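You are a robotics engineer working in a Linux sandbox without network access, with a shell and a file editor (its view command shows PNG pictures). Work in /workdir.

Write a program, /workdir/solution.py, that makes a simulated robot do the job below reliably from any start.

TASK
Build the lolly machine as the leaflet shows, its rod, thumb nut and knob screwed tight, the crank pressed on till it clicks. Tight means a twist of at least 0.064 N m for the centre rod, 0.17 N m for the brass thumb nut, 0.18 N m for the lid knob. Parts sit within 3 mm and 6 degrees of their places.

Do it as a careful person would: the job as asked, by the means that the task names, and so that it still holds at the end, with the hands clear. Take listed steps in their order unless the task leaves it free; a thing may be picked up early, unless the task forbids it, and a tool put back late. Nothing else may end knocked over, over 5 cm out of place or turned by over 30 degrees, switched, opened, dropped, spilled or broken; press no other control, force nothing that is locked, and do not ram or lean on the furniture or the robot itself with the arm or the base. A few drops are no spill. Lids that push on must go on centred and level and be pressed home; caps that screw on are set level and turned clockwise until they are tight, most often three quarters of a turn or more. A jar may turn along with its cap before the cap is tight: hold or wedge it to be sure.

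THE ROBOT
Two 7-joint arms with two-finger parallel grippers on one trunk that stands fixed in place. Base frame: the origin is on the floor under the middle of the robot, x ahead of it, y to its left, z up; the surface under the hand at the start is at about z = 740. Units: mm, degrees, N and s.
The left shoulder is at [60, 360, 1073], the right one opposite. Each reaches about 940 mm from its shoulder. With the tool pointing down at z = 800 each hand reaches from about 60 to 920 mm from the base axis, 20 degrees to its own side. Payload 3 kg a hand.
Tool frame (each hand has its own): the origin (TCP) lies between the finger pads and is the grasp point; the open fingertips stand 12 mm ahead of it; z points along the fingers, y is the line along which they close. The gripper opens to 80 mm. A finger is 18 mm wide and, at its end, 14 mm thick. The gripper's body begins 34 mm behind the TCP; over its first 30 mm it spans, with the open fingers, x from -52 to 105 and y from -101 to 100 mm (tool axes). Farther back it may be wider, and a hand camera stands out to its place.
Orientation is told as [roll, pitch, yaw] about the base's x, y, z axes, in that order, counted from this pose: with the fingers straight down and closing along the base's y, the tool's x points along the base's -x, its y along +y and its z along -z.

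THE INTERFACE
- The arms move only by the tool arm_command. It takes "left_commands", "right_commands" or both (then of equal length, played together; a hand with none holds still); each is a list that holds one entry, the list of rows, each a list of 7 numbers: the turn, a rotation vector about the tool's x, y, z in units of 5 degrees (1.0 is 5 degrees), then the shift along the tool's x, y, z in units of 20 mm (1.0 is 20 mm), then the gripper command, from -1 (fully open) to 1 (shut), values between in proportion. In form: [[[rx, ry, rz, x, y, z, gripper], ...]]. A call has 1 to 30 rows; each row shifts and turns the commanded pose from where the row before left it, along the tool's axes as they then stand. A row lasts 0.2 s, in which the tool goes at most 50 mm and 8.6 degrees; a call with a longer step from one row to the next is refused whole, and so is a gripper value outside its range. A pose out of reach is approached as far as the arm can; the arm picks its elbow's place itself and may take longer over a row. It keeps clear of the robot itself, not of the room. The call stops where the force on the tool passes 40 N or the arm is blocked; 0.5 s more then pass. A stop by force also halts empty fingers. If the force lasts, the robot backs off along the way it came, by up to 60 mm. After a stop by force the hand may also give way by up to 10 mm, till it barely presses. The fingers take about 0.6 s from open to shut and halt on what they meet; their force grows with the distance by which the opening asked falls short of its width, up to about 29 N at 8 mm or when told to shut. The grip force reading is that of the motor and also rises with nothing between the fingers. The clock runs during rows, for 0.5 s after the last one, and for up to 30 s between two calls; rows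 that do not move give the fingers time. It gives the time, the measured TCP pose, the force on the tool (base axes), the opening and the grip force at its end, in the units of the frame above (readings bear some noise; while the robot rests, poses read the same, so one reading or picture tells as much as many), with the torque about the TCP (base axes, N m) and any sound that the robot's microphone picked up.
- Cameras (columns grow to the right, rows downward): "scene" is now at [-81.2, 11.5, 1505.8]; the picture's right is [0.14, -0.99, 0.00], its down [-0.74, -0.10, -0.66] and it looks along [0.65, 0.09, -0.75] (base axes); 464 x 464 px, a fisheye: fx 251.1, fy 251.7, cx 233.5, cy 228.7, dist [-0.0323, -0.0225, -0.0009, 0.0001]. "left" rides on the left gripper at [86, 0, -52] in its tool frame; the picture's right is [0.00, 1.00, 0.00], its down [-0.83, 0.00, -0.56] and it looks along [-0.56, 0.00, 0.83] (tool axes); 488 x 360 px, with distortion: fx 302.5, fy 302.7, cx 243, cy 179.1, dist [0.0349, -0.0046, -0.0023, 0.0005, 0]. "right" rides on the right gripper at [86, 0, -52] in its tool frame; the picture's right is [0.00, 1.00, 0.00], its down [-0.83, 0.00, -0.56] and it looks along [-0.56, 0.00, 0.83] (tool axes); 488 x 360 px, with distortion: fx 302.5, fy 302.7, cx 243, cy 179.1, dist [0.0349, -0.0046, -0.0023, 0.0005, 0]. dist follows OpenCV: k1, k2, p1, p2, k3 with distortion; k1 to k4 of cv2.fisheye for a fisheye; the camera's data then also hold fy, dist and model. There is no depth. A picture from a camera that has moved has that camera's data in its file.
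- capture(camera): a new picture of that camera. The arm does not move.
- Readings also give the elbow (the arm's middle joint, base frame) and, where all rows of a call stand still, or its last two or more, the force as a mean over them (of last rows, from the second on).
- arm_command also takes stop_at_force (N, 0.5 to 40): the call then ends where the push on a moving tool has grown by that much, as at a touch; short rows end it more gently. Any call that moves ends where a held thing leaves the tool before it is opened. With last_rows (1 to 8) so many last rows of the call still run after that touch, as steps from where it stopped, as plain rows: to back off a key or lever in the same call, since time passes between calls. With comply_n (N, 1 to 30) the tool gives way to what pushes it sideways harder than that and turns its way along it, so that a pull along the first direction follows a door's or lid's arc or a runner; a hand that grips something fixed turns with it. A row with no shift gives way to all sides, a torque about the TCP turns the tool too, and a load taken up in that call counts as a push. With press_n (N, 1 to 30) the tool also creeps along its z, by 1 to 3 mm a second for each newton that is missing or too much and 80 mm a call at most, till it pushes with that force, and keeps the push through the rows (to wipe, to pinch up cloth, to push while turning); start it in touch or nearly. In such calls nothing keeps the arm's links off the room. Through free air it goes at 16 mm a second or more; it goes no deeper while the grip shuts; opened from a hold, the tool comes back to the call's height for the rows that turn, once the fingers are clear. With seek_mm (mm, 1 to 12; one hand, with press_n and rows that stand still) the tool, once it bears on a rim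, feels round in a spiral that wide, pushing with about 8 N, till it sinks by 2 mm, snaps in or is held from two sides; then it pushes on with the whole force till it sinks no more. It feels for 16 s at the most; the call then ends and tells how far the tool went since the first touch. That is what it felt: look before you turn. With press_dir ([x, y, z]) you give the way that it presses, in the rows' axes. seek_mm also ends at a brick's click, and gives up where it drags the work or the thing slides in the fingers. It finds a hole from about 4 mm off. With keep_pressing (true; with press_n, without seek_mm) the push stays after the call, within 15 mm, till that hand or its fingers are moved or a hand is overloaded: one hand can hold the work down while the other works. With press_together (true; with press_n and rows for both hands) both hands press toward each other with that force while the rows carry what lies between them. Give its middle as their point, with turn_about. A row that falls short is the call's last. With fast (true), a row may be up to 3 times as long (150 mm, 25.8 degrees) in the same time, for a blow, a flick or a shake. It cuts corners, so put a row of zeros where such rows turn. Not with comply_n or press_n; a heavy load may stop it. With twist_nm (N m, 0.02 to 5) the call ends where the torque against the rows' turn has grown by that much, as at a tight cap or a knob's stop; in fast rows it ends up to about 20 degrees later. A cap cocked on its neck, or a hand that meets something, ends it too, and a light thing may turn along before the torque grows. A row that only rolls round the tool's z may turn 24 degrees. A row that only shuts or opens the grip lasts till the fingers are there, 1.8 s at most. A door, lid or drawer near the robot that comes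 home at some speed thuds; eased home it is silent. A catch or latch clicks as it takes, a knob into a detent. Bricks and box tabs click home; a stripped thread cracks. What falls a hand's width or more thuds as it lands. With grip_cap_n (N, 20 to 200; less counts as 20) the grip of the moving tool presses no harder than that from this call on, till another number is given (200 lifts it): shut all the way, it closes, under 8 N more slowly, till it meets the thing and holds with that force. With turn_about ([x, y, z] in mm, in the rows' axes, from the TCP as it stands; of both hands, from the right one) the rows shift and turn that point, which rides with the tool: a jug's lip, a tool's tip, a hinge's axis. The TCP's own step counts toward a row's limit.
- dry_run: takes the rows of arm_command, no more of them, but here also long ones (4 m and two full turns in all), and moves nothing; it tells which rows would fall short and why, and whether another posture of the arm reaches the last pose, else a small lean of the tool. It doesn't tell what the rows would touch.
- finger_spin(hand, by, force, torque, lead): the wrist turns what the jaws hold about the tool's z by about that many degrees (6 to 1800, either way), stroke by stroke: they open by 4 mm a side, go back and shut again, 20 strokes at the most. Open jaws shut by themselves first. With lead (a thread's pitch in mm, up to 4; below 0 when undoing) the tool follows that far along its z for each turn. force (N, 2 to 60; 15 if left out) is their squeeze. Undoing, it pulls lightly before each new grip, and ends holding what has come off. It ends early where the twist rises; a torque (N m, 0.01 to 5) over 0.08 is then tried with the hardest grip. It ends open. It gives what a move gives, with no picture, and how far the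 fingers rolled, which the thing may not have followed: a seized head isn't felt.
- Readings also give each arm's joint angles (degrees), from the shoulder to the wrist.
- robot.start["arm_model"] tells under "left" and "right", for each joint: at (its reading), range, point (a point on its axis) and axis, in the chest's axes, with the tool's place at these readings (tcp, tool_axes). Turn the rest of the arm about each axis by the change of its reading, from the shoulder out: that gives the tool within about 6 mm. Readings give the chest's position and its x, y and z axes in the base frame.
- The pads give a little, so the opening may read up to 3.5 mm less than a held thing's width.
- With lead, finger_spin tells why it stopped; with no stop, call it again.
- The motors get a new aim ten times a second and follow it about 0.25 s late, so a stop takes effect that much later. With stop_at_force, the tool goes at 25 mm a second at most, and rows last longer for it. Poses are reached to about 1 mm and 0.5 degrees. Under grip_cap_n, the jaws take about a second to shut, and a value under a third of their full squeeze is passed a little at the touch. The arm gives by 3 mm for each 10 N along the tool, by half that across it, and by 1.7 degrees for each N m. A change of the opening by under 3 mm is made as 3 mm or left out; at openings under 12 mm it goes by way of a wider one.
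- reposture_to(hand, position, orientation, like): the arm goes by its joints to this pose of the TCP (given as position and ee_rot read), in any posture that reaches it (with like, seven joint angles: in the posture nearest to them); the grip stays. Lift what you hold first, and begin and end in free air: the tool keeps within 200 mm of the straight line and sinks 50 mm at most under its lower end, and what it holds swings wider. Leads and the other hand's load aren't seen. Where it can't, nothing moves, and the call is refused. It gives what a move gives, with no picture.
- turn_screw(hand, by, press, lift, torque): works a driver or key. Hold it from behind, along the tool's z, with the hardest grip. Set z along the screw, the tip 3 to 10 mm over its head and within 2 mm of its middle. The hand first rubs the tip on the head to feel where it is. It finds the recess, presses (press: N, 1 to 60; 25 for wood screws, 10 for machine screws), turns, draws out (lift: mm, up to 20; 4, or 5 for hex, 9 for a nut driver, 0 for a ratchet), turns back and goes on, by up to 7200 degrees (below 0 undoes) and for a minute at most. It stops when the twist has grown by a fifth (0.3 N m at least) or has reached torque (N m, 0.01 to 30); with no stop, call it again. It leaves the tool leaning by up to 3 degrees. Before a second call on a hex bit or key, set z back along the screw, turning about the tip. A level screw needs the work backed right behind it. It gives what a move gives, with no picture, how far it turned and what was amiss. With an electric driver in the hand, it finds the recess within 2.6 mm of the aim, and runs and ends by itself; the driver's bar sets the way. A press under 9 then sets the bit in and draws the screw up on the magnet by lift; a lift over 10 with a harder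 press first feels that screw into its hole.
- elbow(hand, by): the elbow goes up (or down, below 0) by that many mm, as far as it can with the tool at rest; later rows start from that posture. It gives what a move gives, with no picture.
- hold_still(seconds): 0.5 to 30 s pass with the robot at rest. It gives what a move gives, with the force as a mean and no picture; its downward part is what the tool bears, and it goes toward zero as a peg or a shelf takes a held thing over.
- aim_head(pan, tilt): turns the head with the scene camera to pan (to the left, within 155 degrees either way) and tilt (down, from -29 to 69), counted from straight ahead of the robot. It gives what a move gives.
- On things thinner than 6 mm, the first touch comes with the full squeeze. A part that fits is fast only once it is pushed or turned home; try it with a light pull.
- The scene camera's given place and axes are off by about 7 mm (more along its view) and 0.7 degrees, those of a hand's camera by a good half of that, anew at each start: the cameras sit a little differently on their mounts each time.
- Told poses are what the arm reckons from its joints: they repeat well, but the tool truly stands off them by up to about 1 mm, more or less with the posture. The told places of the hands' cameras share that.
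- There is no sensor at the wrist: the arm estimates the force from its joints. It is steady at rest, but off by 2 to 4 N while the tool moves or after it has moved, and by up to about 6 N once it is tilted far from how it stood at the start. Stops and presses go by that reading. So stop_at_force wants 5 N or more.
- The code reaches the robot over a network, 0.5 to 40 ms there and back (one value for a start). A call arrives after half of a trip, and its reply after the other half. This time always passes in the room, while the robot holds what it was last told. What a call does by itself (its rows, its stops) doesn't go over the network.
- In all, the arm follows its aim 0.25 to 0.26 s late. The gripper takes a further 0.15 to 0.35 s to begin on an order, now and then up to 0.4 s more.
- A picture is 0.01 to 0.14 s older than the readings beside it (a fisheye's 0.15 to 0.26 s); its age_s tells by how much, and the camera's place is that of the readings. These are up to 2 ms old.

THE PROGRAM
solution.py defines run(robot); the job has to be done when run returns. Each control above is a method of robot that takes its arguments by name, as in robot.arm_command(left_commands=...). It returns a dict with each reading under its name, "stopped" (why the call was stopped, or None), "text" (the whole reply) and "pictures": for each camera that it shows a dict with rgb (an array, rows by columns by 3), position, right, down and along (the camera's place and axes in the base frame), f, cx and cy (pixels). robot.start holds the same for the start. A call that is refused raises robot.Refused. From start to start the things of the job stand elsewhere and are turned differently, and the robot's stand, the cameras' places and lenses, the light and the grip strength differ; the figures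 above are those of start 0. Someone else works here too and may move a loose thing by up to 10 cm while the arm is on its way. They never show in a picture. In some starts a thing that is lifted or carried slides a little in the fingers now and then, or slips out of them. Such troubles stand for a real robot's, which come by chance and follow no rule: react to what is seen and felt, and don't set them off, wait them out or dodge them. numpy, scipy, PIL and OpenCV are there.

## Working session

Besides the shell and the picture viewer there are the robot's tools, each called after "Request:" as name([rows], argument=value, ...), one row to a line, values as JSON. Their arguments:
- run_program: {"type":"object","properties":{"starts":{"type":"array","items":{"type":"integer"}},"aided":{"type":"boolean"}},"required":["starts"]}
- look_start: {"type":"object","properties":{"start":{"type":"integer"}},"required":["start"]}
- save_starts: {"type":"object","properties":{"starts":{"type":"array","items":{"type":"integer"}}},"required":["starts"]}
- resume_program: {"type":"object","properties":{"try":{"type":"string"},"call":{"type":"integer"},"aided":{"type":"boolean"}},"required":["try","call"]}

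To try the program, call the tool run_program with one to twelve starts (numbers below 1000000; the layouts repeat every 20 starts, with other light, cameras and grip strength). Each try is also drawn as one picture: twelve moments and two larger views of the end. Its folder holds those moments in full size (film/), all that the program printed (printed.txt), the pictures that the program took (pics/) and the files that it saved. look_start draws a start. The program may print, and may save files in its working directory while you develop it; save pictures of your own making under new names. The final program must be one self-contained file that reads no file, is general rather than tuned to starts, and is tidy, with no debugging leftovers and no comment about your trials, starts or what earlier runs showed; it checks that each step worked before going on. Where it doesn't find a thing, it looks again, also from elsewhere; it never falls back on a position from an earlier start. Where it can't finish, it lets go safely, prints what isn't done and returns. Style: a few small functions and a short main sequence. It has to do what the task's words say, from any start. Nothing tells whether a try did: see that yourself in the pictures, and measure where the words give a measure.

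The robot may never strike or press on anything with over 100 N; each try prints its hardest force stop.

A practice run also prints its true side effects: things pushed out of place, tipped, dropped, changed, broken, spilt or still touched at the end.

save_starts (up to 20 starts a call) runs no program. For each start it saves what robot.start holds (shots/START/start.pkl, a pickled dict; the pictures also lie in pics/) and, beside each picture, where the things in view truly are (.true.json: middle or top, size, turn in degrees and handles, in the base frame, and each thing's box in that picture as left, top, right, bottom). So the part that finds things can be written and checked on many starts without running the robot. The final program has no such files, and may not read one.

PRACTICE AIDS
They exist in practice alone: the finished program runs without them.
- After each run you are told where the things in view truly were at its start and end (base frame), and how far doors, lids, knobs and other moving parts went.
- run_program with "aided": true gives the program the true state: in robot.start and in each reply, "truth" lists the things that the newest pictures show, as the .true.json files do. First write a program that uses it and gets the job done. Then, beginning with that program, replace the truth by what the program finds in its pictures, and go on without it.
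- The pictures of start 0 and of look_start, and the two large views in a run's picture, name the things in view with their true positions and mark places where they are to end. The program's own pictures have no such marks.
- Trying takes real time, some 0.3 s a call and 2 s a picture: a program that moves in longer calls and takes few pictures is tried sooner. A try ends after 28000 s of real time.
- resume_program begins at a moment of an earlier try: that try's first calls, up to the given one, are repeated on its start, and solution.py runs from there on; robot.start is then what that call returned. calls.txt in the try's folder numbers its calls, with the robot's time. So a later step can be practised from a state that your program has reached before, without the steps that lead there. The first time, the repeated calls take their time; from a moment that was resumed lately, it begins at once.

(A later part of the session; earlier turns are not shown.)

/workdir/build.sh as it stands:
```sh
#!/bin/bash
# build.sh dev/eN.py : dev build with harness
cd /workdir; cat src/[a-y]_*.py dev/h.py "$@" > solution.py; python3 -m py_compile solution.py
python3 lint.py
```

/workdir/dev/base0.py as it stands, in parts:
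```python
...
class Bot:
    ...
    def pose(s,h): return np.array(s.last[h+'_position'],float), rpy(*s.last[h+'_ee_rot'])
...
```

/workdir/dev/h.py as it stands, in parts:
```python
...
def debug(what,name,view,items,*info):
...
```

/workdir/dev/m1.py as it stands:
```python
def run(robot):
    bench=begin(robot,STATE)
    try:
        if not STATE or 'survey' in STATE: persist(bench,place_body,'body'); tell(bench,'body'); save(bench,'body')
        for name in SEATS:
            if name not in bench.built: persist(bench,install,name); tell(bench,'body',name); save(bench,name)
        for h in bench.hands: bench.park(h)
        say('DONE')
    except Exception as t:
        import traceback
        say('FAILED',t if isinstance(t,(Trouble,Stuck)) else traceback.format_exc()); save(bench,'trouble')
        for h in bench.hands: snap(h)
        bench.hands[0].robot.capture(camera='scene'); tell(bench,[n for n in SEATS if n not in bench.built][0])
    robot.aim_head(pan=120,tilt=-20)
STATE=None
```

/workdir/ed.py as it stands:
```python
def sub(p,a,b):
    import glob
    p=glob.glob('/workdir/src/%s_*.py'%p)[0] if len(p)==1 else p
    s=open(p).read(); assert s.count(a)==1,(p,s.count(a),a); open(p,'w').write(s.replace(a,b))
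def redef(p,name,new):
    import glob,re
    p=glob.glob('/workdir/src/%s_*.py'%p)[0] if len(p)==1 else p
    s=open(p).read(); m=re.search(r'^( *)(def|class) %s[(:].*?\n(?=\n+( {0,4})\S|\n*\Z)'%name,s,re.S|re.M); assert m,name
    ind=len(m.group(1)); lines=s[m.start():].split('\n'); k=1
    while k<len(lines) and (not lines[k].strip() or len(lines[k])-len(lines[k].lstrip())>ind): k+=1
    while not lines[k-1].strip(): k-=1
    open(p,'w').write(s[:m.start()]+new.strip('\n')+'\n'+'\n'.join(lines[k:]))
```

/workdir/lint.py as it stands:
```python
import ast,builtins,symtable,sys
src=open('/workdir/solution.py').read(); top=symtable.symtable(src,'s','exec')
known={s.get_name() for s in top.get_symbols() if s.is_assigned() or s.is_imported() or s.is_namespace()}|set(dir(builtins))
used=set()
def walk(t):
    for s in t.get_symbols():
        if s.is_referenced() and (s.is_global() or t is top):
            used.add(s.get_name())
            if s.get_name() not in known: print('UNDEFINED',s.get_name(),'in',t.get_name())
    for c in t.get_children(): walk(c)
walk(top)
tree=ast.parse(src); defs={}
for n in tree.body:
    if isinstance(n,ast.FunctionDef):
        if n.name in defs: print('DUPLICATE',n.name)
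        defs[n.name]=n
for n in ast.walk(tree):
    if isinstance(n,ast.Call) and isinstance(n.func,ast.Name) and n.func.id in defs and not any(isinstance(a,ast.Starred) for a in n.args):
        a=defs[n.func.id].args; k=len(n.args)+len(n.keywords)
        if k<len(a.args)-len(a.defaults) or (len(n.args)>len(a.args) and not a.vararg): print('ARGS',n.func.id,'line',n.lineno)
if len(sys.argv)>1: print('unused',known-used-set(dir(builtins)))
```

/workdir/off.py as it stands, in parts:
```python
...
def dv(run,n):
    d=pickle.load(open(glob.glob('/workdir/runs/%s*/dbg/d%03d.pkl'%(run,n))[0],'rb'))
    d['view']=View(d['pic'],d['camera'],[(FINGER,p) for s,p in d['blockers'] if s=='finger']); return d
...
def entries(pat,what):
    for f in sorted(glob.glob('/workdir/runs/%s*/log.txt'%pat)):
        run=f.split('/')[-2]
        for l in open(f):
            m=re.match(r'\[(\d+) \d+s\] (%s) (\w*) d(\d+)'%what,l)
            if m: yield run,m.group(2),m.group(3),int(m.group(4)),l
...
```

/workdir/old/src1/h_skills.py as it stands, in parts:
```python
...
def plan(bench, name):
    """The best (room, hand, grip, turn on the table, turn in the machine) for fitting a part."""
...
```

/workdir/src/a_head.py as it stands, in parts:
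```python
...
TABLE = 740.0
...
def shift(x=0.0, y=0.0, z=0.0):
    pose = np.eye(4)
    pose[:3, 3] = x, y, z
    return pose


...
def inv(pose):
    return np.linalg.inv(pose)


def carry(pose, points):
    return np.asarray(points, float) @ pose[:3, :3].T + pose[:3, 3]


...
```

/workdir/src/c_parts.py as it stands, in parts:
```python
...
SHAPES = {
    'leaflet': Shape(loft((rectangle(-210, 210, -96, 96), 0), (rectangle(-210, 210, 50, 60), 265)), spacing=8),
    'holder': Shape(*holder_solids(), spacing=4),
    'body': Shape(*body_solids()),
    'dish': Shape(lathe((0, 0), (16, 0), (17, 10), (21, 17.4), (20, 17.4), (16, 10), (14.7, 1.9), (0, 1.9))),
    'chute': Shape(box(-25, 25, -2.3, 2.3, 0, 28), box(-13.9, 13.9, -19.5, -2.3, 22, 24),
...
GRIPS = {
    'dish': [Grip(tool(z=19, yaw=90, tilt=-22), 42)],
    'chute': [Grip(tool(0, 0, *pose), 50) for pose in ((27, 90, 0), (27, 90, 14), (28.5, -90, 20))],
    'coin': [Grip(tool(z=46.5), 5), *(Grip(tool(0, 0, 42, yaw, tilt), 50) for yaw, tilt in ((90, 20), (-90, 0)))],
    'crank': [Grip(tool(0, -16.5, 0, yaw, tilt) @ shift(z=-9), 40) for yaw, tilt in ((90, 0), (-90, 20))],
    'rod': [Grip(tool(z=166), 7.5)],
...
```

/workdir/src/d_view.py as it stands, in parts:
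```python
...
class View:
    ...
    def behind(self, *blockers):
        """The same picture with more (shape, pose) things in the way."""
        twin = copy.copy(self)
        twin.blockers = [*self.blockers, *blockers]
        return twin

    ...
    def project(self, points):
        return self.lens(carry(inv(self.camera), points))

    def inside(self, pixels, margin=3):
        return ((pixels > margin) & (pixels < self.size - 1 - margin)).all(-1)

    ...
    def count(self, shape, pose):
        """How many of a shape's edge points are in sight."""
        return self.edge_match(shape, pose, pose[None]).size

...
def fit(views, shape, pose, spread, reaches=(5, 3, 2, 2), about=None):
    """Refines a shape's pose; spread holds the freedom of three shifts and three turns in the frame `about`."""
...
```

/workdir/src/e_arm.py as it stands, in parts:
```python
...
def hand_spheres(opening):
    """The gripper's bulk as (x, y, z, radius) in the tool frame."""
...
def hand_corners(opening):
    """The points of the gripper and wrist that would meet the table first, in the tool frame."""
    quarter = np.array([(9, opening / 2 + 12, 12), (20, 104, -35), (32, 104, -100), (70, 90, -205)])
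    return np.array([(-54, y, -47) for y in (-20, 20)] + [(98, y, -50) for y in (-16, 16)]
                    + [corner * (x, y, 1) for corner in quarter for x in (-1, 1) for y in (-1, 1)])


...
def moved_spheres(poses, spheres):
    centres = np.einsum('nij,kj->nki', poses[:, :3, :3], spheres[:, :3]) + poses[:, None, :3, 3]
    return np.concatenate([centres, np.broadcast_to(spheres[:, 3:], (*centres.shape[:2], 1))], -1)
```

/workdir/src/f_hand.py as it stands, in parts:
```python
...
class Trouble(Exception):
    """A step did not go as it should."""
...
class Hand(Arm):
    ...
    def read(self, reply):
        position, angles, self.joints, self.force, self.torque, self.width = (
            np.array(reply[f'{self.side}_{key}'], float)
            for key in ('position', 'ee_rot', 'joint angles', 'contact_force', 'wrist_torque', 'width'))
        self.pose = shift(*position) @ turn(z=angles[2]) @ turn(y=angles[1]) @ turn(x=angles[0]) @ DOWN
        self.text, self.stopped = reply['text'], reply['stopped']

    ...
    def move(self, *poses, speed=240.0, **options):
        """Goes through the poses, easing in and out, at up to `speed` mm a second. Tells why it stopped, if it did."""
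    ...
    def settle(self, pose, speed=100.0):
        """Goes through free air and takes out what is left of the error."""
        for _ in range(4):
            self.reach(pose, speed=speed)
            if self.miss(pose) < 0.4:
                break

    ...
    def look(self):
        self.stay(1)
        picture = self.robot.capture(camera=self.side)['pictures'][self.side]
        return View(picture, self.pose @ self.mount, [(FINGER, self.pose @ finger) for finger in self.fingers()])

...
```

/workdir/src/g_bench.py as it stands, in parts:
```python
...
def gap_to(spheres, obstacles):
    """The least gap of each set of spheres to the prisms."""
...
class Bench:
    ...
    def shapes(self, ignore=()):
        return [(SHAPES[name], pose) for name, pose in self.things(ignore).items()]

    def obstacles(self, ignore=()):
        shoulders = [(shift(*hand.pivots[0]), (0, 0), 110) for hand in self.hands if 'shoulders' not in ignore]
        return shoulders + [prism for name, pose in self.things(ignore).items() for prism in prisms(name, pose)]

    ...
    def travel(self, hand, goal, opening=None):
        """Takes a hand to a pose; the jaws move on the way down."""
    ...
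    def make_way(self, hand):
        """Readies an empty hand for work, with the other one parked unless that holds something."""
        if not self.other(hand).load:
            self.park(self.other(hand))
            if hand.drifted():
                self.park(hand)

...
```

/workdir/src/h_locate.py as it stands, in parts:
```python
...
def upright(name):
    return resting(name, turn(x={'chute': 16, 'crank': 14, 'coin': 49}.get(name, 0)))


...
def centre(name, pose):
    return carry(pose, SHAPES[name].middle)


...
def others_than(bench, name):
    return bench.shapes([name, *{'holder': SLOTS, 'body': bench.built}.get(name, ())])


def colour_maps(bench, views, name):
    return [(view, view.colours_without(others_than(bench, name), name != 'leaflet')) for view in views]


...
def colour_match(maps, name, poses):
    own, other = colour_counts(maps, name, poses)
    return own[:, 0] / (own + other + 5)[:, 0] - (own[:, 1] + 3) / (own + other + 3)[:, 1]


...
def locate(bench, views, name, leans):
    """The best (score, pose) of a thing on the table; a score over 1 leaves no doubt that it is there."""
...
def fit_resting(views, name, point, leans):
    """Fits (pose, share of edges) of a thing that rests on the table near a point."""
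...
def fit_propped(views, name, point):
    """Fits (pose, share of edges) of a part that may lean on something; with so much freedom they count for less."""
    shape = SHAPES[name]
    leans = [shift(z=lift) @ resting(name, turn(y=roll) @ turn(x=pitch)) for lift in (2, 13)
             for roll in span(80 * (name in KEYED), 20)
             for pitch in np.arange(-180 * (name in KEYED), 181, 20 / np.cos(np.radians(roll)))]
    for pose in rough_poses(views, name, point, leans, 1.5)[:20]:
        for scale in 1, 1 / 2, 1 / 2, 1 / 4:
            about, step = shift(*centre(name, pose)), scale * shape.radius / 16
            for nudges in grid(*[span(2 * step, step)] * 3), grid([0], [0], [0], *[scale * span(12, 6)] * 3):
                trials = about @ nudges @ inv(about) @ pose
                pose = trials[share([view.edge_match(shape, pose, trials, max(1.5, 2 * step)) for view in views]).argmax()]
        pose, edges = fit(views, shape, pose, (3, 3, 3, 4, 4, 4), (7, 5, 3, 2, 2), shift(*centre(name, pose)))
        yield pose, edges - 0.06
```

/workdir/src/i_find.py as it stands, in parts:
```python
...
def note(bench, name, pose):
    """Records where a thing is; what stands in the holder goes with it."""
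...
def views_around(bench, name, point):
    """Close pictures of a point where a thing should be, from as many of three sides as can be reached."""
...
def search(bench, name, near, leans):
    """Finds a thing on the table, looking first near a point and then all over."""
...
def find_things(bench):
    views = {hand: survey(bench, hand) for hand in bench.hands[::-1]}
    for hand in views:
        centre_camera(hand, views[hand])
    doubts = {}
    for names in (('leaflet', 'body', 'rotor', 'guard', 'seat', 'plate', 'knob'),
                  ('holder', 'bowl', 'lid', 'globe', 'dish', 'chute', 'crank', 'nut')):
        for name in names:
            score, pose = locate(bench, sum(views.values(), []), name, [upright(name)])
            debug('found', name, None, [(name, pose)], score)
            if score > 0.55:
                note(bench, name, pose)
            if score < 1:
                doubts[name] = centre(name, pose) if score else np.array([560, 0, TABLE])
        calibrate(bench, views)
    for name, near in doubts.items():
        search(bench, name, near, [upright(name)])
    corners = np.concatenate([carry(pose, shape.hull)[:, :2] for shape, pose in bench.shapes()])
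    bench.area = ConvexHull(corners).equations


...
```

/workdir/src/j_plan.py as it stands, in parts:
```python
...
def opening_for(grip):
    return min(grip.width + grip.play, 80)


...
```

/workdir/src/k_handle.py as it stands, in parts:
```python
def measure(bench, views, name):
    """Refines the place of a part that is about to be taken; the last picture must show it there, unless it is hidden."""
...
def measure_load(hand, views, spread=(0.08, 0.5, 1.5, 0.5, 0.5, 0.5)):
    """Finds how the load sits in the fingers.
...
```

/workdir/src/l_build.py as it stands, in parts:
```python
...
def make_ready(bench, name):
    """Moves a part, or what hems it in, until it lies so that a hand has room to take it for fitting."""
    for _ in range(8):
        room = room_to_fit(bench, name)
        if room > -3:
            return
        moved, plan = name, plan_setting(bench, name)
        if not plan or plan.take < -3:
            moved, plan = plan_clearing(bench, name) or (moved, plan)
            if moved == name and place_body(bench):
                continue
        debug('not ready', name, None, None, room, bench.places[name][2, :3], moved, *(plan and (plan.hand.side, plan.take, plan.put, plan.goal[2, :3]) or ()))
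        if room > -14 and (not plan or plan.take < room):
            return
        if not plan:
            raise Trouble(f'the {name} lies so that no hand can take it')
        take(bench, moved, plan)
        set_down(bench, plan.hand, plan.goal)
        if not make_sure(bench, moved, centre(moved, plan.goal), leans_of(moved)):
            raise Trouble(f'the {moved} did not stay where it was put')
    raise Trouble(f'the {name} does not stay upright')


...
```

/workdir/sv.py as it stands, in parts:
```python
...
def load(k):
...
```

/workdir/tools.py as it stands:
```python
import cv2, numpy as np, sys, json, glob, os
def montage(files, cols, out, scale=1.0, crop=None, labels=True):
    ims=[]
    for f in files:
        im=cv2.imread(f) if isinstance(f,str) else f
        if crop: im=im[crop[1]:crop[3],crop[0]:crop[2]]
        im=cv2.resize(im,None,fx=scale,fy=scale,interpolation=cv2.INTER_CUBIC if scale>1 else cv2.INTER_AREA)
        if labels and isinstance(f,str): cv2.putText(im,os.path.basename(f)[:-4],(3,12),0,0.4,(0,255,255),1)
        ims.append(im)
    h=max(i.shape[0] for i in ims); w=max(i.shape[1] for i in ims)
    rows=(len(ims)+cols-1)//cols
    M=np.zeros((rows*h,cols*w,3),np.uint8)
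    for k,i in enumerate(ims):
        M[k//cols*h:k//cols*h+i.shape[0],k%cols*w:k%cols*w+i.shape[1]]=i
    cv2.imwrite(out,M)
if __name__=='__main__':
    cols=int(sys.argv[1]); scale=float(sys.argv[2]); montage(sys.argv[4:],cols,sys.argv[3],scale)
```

```bash
cd /workdir && ls runs/046_start160/pics | grep scene | grep png | head; cat scene.py; ./lr 046_start153 676 700 175 200 | cut -d' ' -f1,3- | head -14
```

```text
000_scene.png
1029_scene.png
1189_scene.png
1360_scene.png
1428_scene.png
1497_scene.png
1566_scene.png
1637_scene.png
1708_scene.png
1779_scene.png
import sys,glob,cv2,numpy as np
ims=[]
for a in sys.argv[1:]:
    r,n=a.split('/'); im=cv2.imread(glob.glob('/workdir/runs/%s*/pics/%s_scene.png'%(r,n))[0])[110:350,110:370]
    ims.append(cv2.resize(im,None,fx=2,fy=2,interpolation=cv2.INTER_CUBIC))
cv2.imwrite('/workdir/tmp/m.png',np.hstack(ims))
[676    > arm_command heard: thud
[677 DROP crank [555.48 174.56 136.55]
[677 TROUBLE the crank slipped out of the fingers  [557.21 169.16 879.03]
[678 NOW crank [603.0, 269.0, 748.0] 139.0 104 @ 678
[686 search crank d117 1.18
[700 closer crank d118 0.43 0.77 [0.   0.24 0.97] [602.34 269.57 747.68]
[700 plan crank  left 15.94 34.12 1
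```

```bash
cd /workdir && ls runs/046_start160/pics | grep scene.png | tr '\n' ' '; grep -n -e 'held up' -e 'out of reach' runs/046_start153/log.txt | cut -c1-190 | head -8; grep -c 'held up' runs/04[3-6]*/log.txt | grep -v ':0'; python3 scene.py 046_start160/281 2>&1 | tail -1
```

```text
000_scene.png 1029_scene.png 1189_scene.png 1360_scene.png 1428_scene.png 1497_scene.png 1566_scene.png 1637_scene.png 1708_scene.png 1779_scene.png 1852_scene.png 1854_scene.png 1876_scene.png 1922_scene.png 218_scene.png 321_scene.png 590_scene.png 652_scene.png 722_scene.png 793_scene.png 154:[521 815s] held up   [ 2.85  3.27 -7.49 -0.16  0.1   0.08] [ 14.6  39.8  -0.8 110.  -52.   44.7 -45.8]
155:[521 815s] TROUBLE the left hand was held up: out of reach  [0. 0. 0.]
169:[572 909s] held up   [ 3.25  1.71 -7.61 -0.42  0.1  -0.24] [ 11.7  40.9   3.7 108.2 -56.9  50.  -42.6]
170:[572 909s] TROUBLE the left hand was held up: out of reach  [0. 0. 0.]
184:[623 1003s] held up   [ 3.3   2.58 -7.44 -0.33  0.1  -0.25] [  9.7  40.3   4.5 108.8 -54.2  47.5 -44.9]
185:[623 1003s] TROUBLE the left hand was held up: out of reach  [0. 0. 0.]
342:[1170 1981s] held up   [-4.44  8.77 12.57 -5.    0.33 -0.36] [10.6 65.9 -4.7 51.6 13.8 51.5 99.8]
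343:[1170 1981s] TROUBLE the left hand was held up: out of reach  [0. 0. 0.]
runs/046_start153/log.txt:9
runs/046_start155/log.txt:2
runs/046_start160/log.txt:2
IndexError: list index out of range
```

```bash
cd /workdir && ./lr 046_start153 505 676 175 200 | cut -d' ' -f1,3- | grep -v -e search -e closer -e NOW | head -24; python3 scene.py 046_start160/321
```

```text
[507 measure crank d086 [ 0.54 -0.24  0.06  0.    0.14  0.54] 0.42 0.43
[511 measure crank d087 [ 0.1  -0.21  0.04 -0.   -0.16 -0.63] 0.42 0.43
[517 gripped crank  39.2 40 [ 3.7  0.8 14.8]
[519 load crank d088 [ 0.18  0.52 -0.    0.04  0.07 -0.53] 0.45 0.52 39.2 
[521 held up   [ 2.85  3.27 -7.49 -0.16  0.1   0.08] [ 14.6  39.8  -0.8 110.  -52.   44.7 -45.8]
[521 TROUBLE the left hand was held up: out of reach  [0. 0. 0.]
[526 load crank d089 [ 0.01 -0.09 -0.04 -0.03  0.14 -0.02] 0.38 0.38 39.2 
[528    > arm_command stopped in row 6 (left hand): TOUCH
[528 set down crank  [ 0.76 -1.3   0.42 -0.19  0.23 -0.04] [ 0.   2.8 -1.7]
[552 plan crank  left 9.78 34.24 1
[558 measure crank d095 [ 0.6  -0.01  0.   -0.   -0.03 -0.1 ] 0.53 0.52
[562 measure crank d096 [-0.02 -0.01  0.   -0.   -0.08 -0.26] 0.49 0.43
[568 gripped crank  39.2 40 [-3.1  0.3 15.4]
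[570 load crank d097 [ 0.46 -0.5   0.    0.   -0.04 -0.22] 0.48 0.49 39.2 
[572 held up   [ 3.25  1.71 -7.61 -0.42  0.1  -0.24] [ 11.7  40.9   3.7 108.2 -56.9  50.  -42.6]
[572 TROUBLE the left hand was held up: out of reach  [0. 0. 0.]
[577 load crank d098 [ 0.01 -0.03 -0.45 -0.01 -0.06  0.06] 0.37 0.53 39.2 
[579    > arm_command stopped in row 6 (left hand): TOUCH
[579 set down crank  [-0.14  0.28 -0.8  -0.09 -0.14 -0.19] [-0.2  1.8 -2.6]
[603 plan crank  left 19.54 34.2 1
[609 measure crank d104 [-0.24 -0.26  0.07  0.    0.35  1.39] 0.43 0.44
[613 measure crank d105 [ 0.08 -0.1   0.02  0.    0.02  0.07] 0.42 0.43
[619 gripped crank  39.2 40 [ 2.3  1.4 13.3]
[621 load crank d106 [-0.39  0.82 -0.02  0.06  0.01 -0.64] 0.5 0.56 39.2 
```

View /workdir/tmp/m.png

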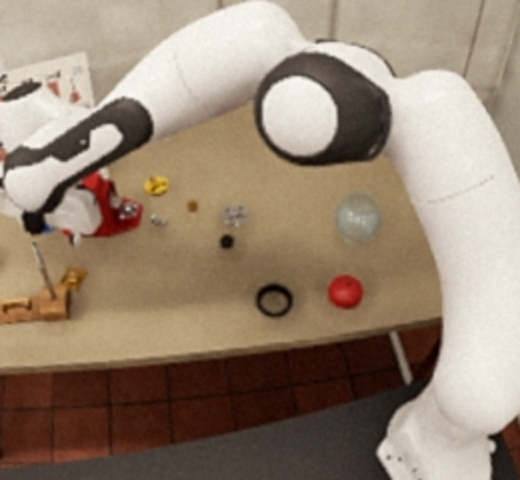

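```bash
cd /workdir && cat > tmp/v4.py <<'EOF'
exec(open('off.py').read())
for n,gs in GRIPS.items():
    print(n,[round(float(carry(upright(n)@g.pose,hand_corners(opening_for(g)))[:,2].min()),1) for g in gs],end='; ')
print()
F=collections.defaultdict(list)
for f in sorted(glob.glob('runs/04[2-6]*/log.txt')):
    g=None
    for l in open(f):
        m=re.search(r'\] plan (\w+) .* (\d)$',l)
        if m: g=m.group(2)
        if 'not ready' in l: g='p'
        m=re.search(r'gripped (\w+) .*\[(.*)\]',l)
        if m: F[m.group(1),g].append(float(m.group(2).split()[2]))
for k,v in sorted(F.items(),key=str):
    if max(v)>4.5: print(k,len(v),np.sort(v)[::-1][:8])
EOF
OMP_NUM_THREADS=1 python3 - < tmp/v4.py
```

```text
dish [4.5]; chute [12.6, 14.3, 13.0]; coin [-17.5, 20.2, 20.4]; crank [1.3, -1.2]; rod [154.0]; bowl [16.7, 16.7]; rotor [11.3]; guard [4.3]; seat [10.0, 10.0]; globe [89.3, 79.6]; plate [10.5, 9.8, 9.8]; nut [2.5]; lid [3.0, 2.6, 2.6]; knob [5.0]; 
('crank', '1') 5 [18.9 15.4 14.8 13.3 12.7]
('crank', 'p') 11 [ 4.7  1.9  1.3  0.9  0.3  0.1 -0.1 -0.4]
('globe', '0') 28 [6.1 5.  4.  4.  2.5 2.  1.9 1.8]
```

```bash
cd /workdir && cat > tmp/e.py <<'EOF'
exec(open('ed.py').read())
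redef('k','grasp','''
def close_in(bench, name, plan):
    """Brings the open fingers down around a part, correcting its place from pictures on the way; tells the pose aimed at."""
    hand, grip, views = plan.hand, plan.grip, []
    goal = plan.place @ grip.skew @ grip.pose
    openings = [opening for opening in range(20, 81, 20)
                if gap_to(moved_spheres(shift(z=65) @ goal[None], hand_spheres(opening)), bench.obstacles([name])) > min(plan.take, 10)]
    bench.travel(hand, shift(z=125 if plan.take < 12 else 65) @ goal, max([opening_for(grip), *openings]))
    for height in 65, 25, 0:
        if hand.move(shift(z=height) @ goal, speed=60, stop_at_force=8) and hand.pose[2, 3] > goal[2, 3] + 2:
            bench.failed_grips.append(goal)
            raise Trouble(f'something is in the way of the {name}')
        if height:
            views.append(hand.look().behind(*others_than(bench, name)))
            measure(bench, views, name)
            goal = bench.places[name] @ grip.skew @ grip.pose
            goal[2, 3] += max(TABLE + 1.2 - carry(goal, hand_corners(opening_for(grip)))[:, 2].min(), 0)
        if height == 65:
            hand.grip(opening_for(grip))
    hand.settle(shift(z=1) @ hand.pose if hand.stopped else goal)
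    return goal


def grasp(bench, name, plan):
    hand, grip = plan.hand, plan.grip
    bench.places[name], bench.touched = plan.place, name
    bench.make_way(hand)
    goal = close_in(bench, name, plan)
    hand.grip(0)
    debug('gripped', name, None, None, hand.width, grip.width, hand.force)
    if not max(grip.width - 3.5, 1) < hand.width < grip.width + max(grip.play - 8, 3.5):
        hand.grip(opening_for(grip))
        bench.failed_grips.append(goal)
        raise Trouble(f'the fingers missed the {name}')
    hand.origin = bench.places.pop(name) @ grip.skew
    hand.load, hand.held = name, inv(hand.pose) @ hand.origin
    measure_load(hand, [hand.look().behind(*bench.shapes())], (0.3, 1, 0.08, 0.5, 0.3, 1))
''')
EOF
python3 tmp/e.py; ./lr 046_start166 738 1344 125 300 | grep -e closer -e 'not ready' -e 'set down' -e TROUBLE -e heard -e NOW | grep -v holder | cut -d' ' -f1,3- | head -42
```

```text
[738 TROUBLE the rod slipped out of the fingers  [418.72 110.74 805.6 ]
[739 NOW rod [543.0, 6.0, 746.0] -70.0 90 @ 739
[799 closer rod d131 0.46 0.24 [ 0.  1. -0.] [544.44   2.41 745.88]
[799 not ready rod  -99 [ 0.  1. -0.] rod left -2.46 41.63 [ 0.  1. -0.]
[809 TROUBLE the rod is not where it was  [0. 0. 0.]
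[810 NOW rod [543.0, 6.0, 746.0] -70.0 90 @ 810
[868 closer rod d145 0.46 0.11 [ 0.  1. -0.] [543.77   1.64 745.93]
[868 not ready rod  -99 [ 0.  1. -0.] nut left 34.12 45.72 [0. 0. 1.]
[894 set down nut  [-0.1   0.46 -1.38  0.2  -0.02  0.49] [ 1.   0.7 -0.8]
[908 closer nut d152 0.74 0.4 [0. 0. 1.] [ 400.79 -250.44  747.1 ]
[908 not ready rod  -99 [ 0.  1. -0.] seat left 30.31 59.91 [0. 0. 1.]
[926 TROUBLE the seat slipped out of the fingers  [501.45 373.7  777.46]
[927 NOW seat [516.0, 355.0, 748.0] -36.0 0 @ 927
[988 closer rod d167 0.45 0.47 [-0.05  1.   -0.04] [544.45   4.75 740.66]
[992 not ready rod  -99 [-0.05  1.   -0.04] rod
[992 TROUBLE the rod lies so that no hand can take it  [0. 0. 0.]
[993 NOW rod [543.0, 6.0, 746.0] -70.0 90 @ 993
[1050 closer rod d180 0.53 0.32 [ 0.16  0.99 -0.  ] [543.09   2.8  742.6 ]
[1054 not ready rod  -99 [ 0.16  0.99 -0.  ] rod
[1054 TROUBLE the rod lies so that no hand can take it  [0. 0. 0.]
[1055 NOW rod [543.0, 6.0, 746.0] -70.0 90 @ 1055
[1115 closer rod d193 0.46 0.25 [ 0.  1. -0.] [544.43   2.58 745.9 ]
[1115 not ready rod  -99 [ 0.  1. -0.] rod left -2.79 47.17 [ 0.  1. -0.]
[1144 set down rod  [-0.88 -4.04 -0.06  0.12  0.14 -0.03] [0.9 1.5 1.4]
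[1163 closer rod d202 0.46 0.46 [ 0.  1. -0.] [ 403.62 -100.22  746.01]
[1163 not ready rod  -99 [ 0.  1. -0.] rod left 34.81 52.07 [0. 0. 1.]
[1192 set down rod  [ 0.11  0.38 -0.64  0.07  0.13 -0.16] [2.8 0.4 3.2]
[1210 closer rod d212 0.74 0.32 [0.26 0.9  0.35] [ 201.93 -414.48  740.45]
[1214 not ready rod  -99 [0.26 0.9  0.35] rod
[1214 TROUBLE the rod lies so that no hand can take it  [0. 0. 0.]
[1215 NOW rod [449.0, -175.0, 832.0] -90.0 0 @ 1215
[1284 closer rod d227 0.62 0.6 [0. 0. 1.] [ 449.55 -176.59  832.  ]
```

```bash
cd /workdir && sed -n 1,95p src/d_view.py
```

```text
# ---------------------------------------------------------------- pictures and edge fitting

class View:
    """A hand-camera picture with the camera's pose and the triangles that may hide things in it."""

    def __init__(self, picture, camera, blockers=()):
        self.rgb = picture['rgb']
        self.image = cv2.GaussianBlur(self.rgb.astype(np.float32), (0, 0), 0.6)
        self.focal = np.array([picture['f'], picture['fy']])
        self.centre = np.array([picture['cx'], picture['cy']])
        self.dist = np.array(picture['dist'], float)
        self.camera, self.blockers = camera, list(blockers)
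        self.size = np.array(self.rgb.shape[1::-1])

    def seen_from(self, camera):
        """The same picture in another frame, with nothing in the way."""
        twin = copy.copy(self)
        twin.camera, twin.blockers = camera, []
        return twin

    def behind(self, *blockers):
        """The same picture with more (shape, pose) things in the way."""
        twin = copy.copy(self)
        twin.blockers = [*self.blockers, *blockers]
        return twin

    def lens(self, local):
        """Pixels of points that are given in the camera's frame."""
        x, y = np.moveaxis(np.clip(local[..., :2] / np.maximum(local[..., 2:], 1e-3), -1.5, 1.5), -1, 0)
        k1, k2, p1, p2, k3 = self.dist
        rr = x * x + y * y
        scale = 1 + rr * (k1 + rr * (k2 + rr * k3))
        return np.stack([x * scale + 2 * p1 * x * y + p2 * (rr + 2 * x * x),
                         y * scale + p1 * (rr + 2 * y * y) + 2 * p2 * x * y], -1) * self.focal + self.centre

    def project(self, points):
        return self.lens(carry(inv(self.camera), points))

    def inside(self, pixels, margin=3):
        return ((pixels > margin) & (pixels < self.size - 1 - margin)).all(-1)

    def sample(self, image, pixels):
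        return cv2.remap(image, pixels.astype(np.float32), None, cv2.INTER_LINEAR, borderMode=cv2.BORDER_REPLICATE)

    def colours(self):
        """Each pixel's colour class, judged against the table's own colour."""
        red, green, blue = np.moveaxis(np.log(cv2.GaussianBlur(self.image, (0, 0), 1.0) + 8), -1, 0)
        tones = np.stack([red - green, blue - green, (red + green + blue) / 3])
        tan = (abs(tones[0] - 0.14) < 0.17) & (abs(tones[1] + 0.22) < 0.1)
        red, blue, light = tones - np.median(tones[:, tan | ~tan.any()], 1)[:, None, None]
        return np.select([red > 0.5, blue > 0.45, blue < -0.4, light < -0.75, red - blue > 0.22, blue - red > 0.13],
                         [RED, BLUE, YELLOW, BLACK, WOOD, GREY]).astype(np.uint8)

    def colours_without(self, things, low=True):
        """The colour classes on the table top, with the blockers and the given (shape, pose) things blanked out."""
        top = cv2.morphologyEx((self.colours == BARE).astype(np.uint8), cv2.MORPH_OPEN, np.ones((25, 25)))
        if top.any():
            cv2.fillConvexPoly(top, cv2.convexHull(cv2.findNonZero(top)), 1)
        colours = np.pad(np.where(top | (not low), self.colours, UNSEEN)[1:-1, 1:-1], 1, constant_values=UNSEEN)
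        for shape, pose in [*self.blockers, *things]:
            local = carry(inv(self.camera) @ pose, np.r_[shape.hull, shape.points])
            if (local[:, 2] > 20).any():
                hull = cv2.convexHull(self.lens(local[local[:, 2] > 20]).astype(np.int32))
                cv2.fillConvexPoly(colours, hull, UNSEEN)
                cv2.polylines(colours, [hull], True, UNSEEN, 12 if shape is FINGER else 5)
        return colours

    def edge_points(self, shape, pose, blockers=(), most=1000):
        """The visible edge points of a shape, with their pixels and normals; all poses are in the camera's frame."""
        points, tangents, lifted = shape.outline(pose)
        pixels = self.lens(carry(pose, points))
        seen = np.flatnonzero(self.inside(pixels))
        seen = seen[~hidden(carry(pose, lifted[seen]), [*blockers, (shape, pose)])]
        if shape.dark:  # its edges show only against something else
            seen = seen[~hidden(3 * carry(pose, lifted[seen]), [(shape, pose)])]
        seen = seen[::len(seen) // most + 1]
        run = self.lens(carry(pose, points[seen] + 0.1 * tangents[seen])) - pixels[seen]
        return points[seen], pixels[seen], unit(run[:, ::-1] * (1, -1))

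    def edge_match(self, shape, pose, trials, blur=2.0):
        """How well the edges match at each trial pose, of many that look much like `pose`; all in the base frame."""
        to_camera = inv(self.camera)
        points, _, normals = self.edge_points(shape, to_camera @ pose, [(s, to_camera @ p) for s, p in self.blockers], 200)
        if not len(points):
            return np.zeros((len(trials), 0))
        local = to_camera @ trials
        pixels = self.lens((points @ local[:, :3, :3].transpose(0, 2, 1) + local[:, None, :3, 3]).astype(np.float32))
        step = np.linalg.norm(self.sample(self.image, pixels + blur * normals)
                              - self.sample(self.image, pixels - blur * normals), axis=2)
        return step / (step + 30) * self.inside(pixels, 0)

    def count(self, shape, pose):
        """How many of a shape's edge points are in sight."""
        return self.edge_match(shape, pose, pose[None]).size
```

```bash
cd /workdir && cat > tmp/v5.py <<'EOF'
exec(open('off.py').read())
G=collections.defaultdict(list)
for run,what,name,n,l in entries('04[0-6]','closer'): G[run,name,l.split()[0]].append((n,l))
rows=[]
for (run,name,call),es in G.items():
    if name in('holder','body'): continue
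    l=es[0][1]; e,c=map(float,l.split()[5:7]); ds=[dv(run,n) for n,_ in es]; pose=ds[0]['items'][0][1]
    t=ds[-1]['truth'].get(name)
    if not t: continue
    err=np.linalg.norm(np.array(t['centre'])-centre(name,pose))
    found=e+max(c,.4)/3>(.42 if name=='globe' else .58)
    per=[round(float(fit([d['view']],SHAPES[name],pose,(.1,.1),(2,))[1]),2) if d['view'].count(SHAPES[name],pose)>30 else None for d in ds]
    low=carry(pose,SHAPES[name].hull)[:,2].min()-TABLE
    rows.append((run,name,call,found,err,e,c,per,low,centre(name,pose)))
pickle.dump(rows,open('tmp/closer.pkl','wb'))
print(len(rows),'true accepts',sum(r[3] and r[4]<15 for r in rows),'true rejects',sum(not r[3] and r[4]>=15 for r in rows))
for r in rows:
    if r[3]!=(r[4]<15): print('FA' if r[3] else 'FR',r[0][-3:],r[1],r[2],round(r[4]),*r[5:8],round(r[8]),r[9].round())
T=[r for r in rows if r[3] and r[4]<15]
print('weakest second-best view of true ones',sorted((sorted([p or 0 for p in r[7]]+[0])[-2],r[1],len(r[7])) for r in T)[:10])
EOF
OMP_NUM_THREADS=1 python3 - < tmp/v5.py | cut -c1-330 | head -50
```

```text
353 true accepts 281 true rejects 39
FR 128 knob [921 0 0.42 -0.13 [0.38, 0.39, 0.44] 6 [531. -88. 761.]
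FR 128 knob [947 0 0.42 -0.1 [0.4, 0.42, 0.43] 7 [531. -88. 761.]
FR 128 knob [1042 2 0.44 -0.14 [0.26, 0.44, 0.52] 9 [530. -87. 763.]
FR 130 rod [806 3 0.43 0.35 [0.37, 0.43, 0.47] 0 [492. 175. 746.]
FR 131 knob [1011 1 0.44 0.26 [0.34, 0.51, 0.39] 0 [521. -28. 754.]
FR 133 rod [630 3 0.4 0.4 [0.4, 0.34, 0.35] 0 [469. 175. 746.]
FR 133 rod [651 4 0.42 0.43 [0.36, 0.42, 0.38] 0 [469. 169. 746.]
FA 133 rod [709 659 0.46 0.44 [None, 0.53] 20 [ 142. -396.  796.]
FR 133 knob [1076 1 0.43 0.42 [0.25, 0.43, 0.6] 0 [679. -92. 754.]
FR 153 leaflet [58 2 0.44 0.32 [0.52, 0.38] 0 [873. 354. 873.]
FR 153 leaflet [74 4 0.44 0.28 [0.52, 0.36] 0 [878. 355. 872.]
FA 153 leaflet [138 166 0.58 0.39 [None, None, 0.58] 0 [912. 516. 873.]
FA 153 rod [845 357 0.46 0.59 [0.41, 0.43, 0.44] 0 [776. 322. 746.]
FA 153 rod [908 403 0.61 0.44 [0.27, 0.32, 0.3] 0 [813. 352. 746.]
FA 153 rod [969 371 0.53 0.55 [0.34, 0.37, 0.35] 0 [810. 298. 746.]
FA 153 rod [1033 376 0.41 0.68 [0.33, 0.29, 0.49] 0 [843. 231. 746.]
FA 153 rod [1096 416 0.48 0.63 [0.58, 0.52] -16 [889. 216. 735.]
FA 153 rod [1161 396 0.45 0.51 [0.37, 0.53, 0.48] 3 [871. 218. 758.]
FA 159 rod [543 35 0.41 0.72 [0.37, 0.28, 0.39] 0 [540.  48. 746.]
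FA 163 crank [588 841 0.63 -0.71 [None, None, 0.7] 5 [469. 678. 754.]
FA 163 crank [646 341 0.45 -1.0 [0.52, None, None] 9 [290. -11. 763.]
FA 163 crank [716 271 0.48 0.2 [0.35, None, None] -5 [ 330. -180.  747.]
FA 163 crank [805 810 0.63 -1.0 [None, None, 0.69] 14 [395. 631. 766.]
FA 163 crank [864 346 0.64 -1.0 [None, None, None] 0 [281. -18. 751.]
FA 163 crank [924 281 0.5 -0.87 [0.47, None, None] 0 [ 324. -203.  759.]
FA 163 rod [1016 451 0.77 0.69 [None, None, 0.48] -6 [514. 573. 775.]
FA 163 rod [1101 456 0.72 -1.0 [None, None, 0.81] 22 [443. 597. 802.]
FA 163 rod [1304 361 0.65 0.53 [0.72, None, None] 0 [ 298. -178.  746.]
FA 163 rod [1401 478 0.71 0.67 [None, None, 0.77] 32 [555. 594. 793.]
FA 163 rod [1487 432 0.71 0.38 [None, None, None] 30 [517. 559. 805.]
FA 164 rod [663 66 0.46 0.29 [0.46, 0.24, 0.4] -5 [499. -34. 741.]
FA 164 rod [724 59 0.48 0.75 [0.4, 0.37, 0.37] 0 [507. -37. 746.]
FA 166 rod [1210 356 0.74 0.32 [0.86, None, None] -37 [ 202. -414.  740.]
weakest second-best view of true ones [(0, 'globe', 1), (0, 'globe', 1), (0, 'globe', 1), (0, 'globe', 1), (0, 'globe', 1), (0, 'globe', 1), (0, 'globe', 1), (0, 'leaflet', 1), (0.34, 'rod', 3), (0.37, 'crank', 3)]
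```

```bash
cd /workdir && cat > tmp/v6.py <<'EOF'
import pickle,numpy as np
rows=pickle.load(open('tmp/closer.pkl','rb'))
sc=lambda r:round(r[5]*np.mean([p is not None for p in r[7]])+max(r[6],.4)/3,2)
print('false',sorted([(float(sc(r)),r[1],int(r[4]),r[6]) for r in rows if r[4]>=15],reverse=True)[:24])
print('true',sorted([(float(sc(r)),r[1],r[6]) for r in rows if r[4]<15])[:26])
EOF
python3 - < tmp/v6.py; grep -h -e ' found ' runs/04[2-6]*/log.txt | awk '{print $4, $NF}' | sort -k2 -n | head -22 | tr '\n' ';'; grep -h 'SURVEY OFF' runs/04[2-6]*/log.txt | cut -c1-100 | head
```

```text
false [(0.76, 'rod', 403, 0.44), (0.73, 'rod', 59, 0.75), (0.71, 'rod', 371, 0.55), (0.69, 'rod', 416, 0.63), (0.66, 'rod', 356, 0.59), (0.65, 'rod', 34, 0.72), (0.64, 'rod', 375, 0.68), (0.62, 'rod', 395, 0.51), (0.59, 'rod', 65, 0.29), (0.51, 'knob', 1176, -0.33), (0.49, 'rod', 450, 0.69), (0.49, 'knob', 417, -0.09), (0.46, 'rod', 478, 0.67), (0.42, 'rod', 776, -0.02), (0.41, 'rod', 61, -0.03), (0.41, 'crank', 633, -0.12), (0.4, 'rod', 45, -0.12), (0.39, 'rod', 361, 0.53), (0.39, 'crank', 421, -0.05), (0.38, 'rod', 659, 0.44), (0.38, 'rod', 356, 0.32), (0.38, 'crank', 297, 0.1), (0.37, 'rod', 456, -1.0), (0.37, 'globe', 127, -0.07)]
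true [(0.49, 'globe', 0.42), (0.51, 'globe', 0.37), (0.53, 'globe', 0.31), (0.53, 'globe', 0.49), (0.53, 'rod', 0.4), (0.54, 'globe', 0.34), (0.55, 'globe', 0.36), (0.55, 'globe', 0.71), (0.55, 'knob', -0.13), (0.55, 'knob', -0.1), (0.56, 'globe', 0.67), (0.56, 'rod', 0.35), (0.56, 'rod', 0.43), (0.57, 'globe', 0.33), (0.57, 'globe', 0.36), (0.57, 'globe', 0.58), (0.57, 'knob', -0.14), (0.57, 'knob', 0.26), (0.57, 'knob', 0.42), (0.57, 'leaflet', 0.28), (0.57, 'leaflet', 0.32), (0.58, 'globe', 0.38), (0.58, 'globe', 0.39), (0.58, 'globe', 0.52), (0.58, 'rod', 0.55), (0.59, 'globe', 0.35)]
globe 0.7;globe 0.73;leaflet 0.78;globe 0.79;globe 0.82;globe 0.84;globe 0.86;globe 0.9;globe 0.91;leaflet 0.91;globe 0.93;globe 0.93;globe 0.93;globe 0.95;leaflet 0.95;globe 0.97;globe 0.97;globe 0.97;globe 0.99;globe 0.99;globe 0.99;globe 0.99;[45 59s] SURVEY OFF leaflet [-2.02  3.87  0.01  0.    0.   -0.18]
[79 110s] SURVEY OFF leaflet [-5.29  3.2  -0.02  0.    0.   -1.58]
[45 61s] SURVEY OFF leaflet [ 2.98  2.37  0.    0.    0.   -0.42]
[63 86s] SURVEY OFF leaflet [-2.14  1.34  0.01  0.    0.   -0.77]
[45 62s] SURVEY OFF leaflet [1.91 6.18 0.01 0.   0.   0.15]
[63 86s] SURVEY OFF crank [ 0.51  1.05 -0.59  0.    0.82  3.29]
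[67 95s] SURVEY OFF coin [-0.42  2.8  -0.38  0.   -0.07 -1.9 ]
[67 95s] SURVEY OFF crank [ 1.19 -0.64 -0.17 -0.   -1.4  -5.6 ]
[67 95s] SURVEY OFF holder [-0.49  3.74 -0.02  0.    0.   -1.9 ]
[45 63s] SURVEY OFF leaflet [ 1.28  2.41 -0.    0.    0.    0.16]
```

```bash
cd /workdir && cat > tmp/e.py <<'EOF'
exec(open('ed.py').read())
redef('i','make_sure','''
def best_fit(views, name, fits):
    """The best (share of edges, pose) of a thing; a picture that it lies outside of counts as not matching."""
    return max([(edges * np.mean([view.inside(view.project(centre(name, pose))) for view in views]), pose) for pose, edges in fits],
               key=lambda entry: entry[0])


def make_sure(bench, name, point, leans):
    """Looks for a thing from close by and notes how it lies; tells whether it is there."""
    views = views_around(bench, name, point)
    in_sight = [view.behind(*others_than(bench, name)) for view in views]
    fits = [*fit_resting(in_sight, name, point, leans)]
    score, pose = locate(bench, views, name, leans[:4])
    if score > 0.55 and np.linalg.norm(centre(name, pose) - point) < 60 + SHAPES[name].radius:
        point = centre(name, pose)
        fits += fit_resting(in_sight, name, point, leans)
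    if len(leans) > 1 and best_fit(views, name, fits)[0] < 0.62:
        fits += fit_propped(in_sight, name, point)
    edges, pose = best_fit(views, name, fits)
    colour = colour_match(colour_maps(bench, views, name), name, pose[None])[0]
    for view in views: debug('closer', name, view, [(name, pose)], edges, colour, pose[2, :3], centre(name, pose))
    found = edges + max(colour, 0.4) / 3 > (0.42 if name == 'globe' else 0.53)
    if found:
        note(bench, name, pose)
    return found
''')
sub('h',"""        yield pose, edges - 0.06
""","""        if carry(pose, shape.hull)[:, 2].min() > TABLE - 2:
            yield pose, edges - 0.06
""")
sub('i',"            if score < 1:\n","            if score < (0.7 if name == 'leaflet' else 1):\n")
EOF
python3 tmp/e.py; grep -n "^def nudge" -A8 src/a_head.py | head -3; ./build.sh dev/m1.py; python3 lint.py x; cat ev
```

```text
42:def nudge(six):
43-    return shift(*six[:3]) @ turn(*six[3:])
44-
unused {'run', 'time'}
#!/bin/bash
# events of all starts of a run
for d in /workdir/runs/$1*; do echo "== $(basename $d)"; grep -E "TROUBLE|NOW|FAILED|DONE|not ready|heard: crack|out of reach|Error|passe|blocked${2:+|$2}" $d/log.txt | sed -e 's/ *\[0. 0. 0.\]//' -e 's/ @ [0-9]*$//' -e 's/\.0\b//g' -e 's/  */ /g' -e 's/^\[\([0-9]*\) [0-9]*s\]/\1/' | awk '{k=$0; sub(/^[0-9]+ /,"",k); if (prev ~ /DROP/ && k ~ /slipped/) {prev=k; next}; prev=k; if (!(k in seen)) print; seen[k]=1}' | cut -c1-${3:-150}; done
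```

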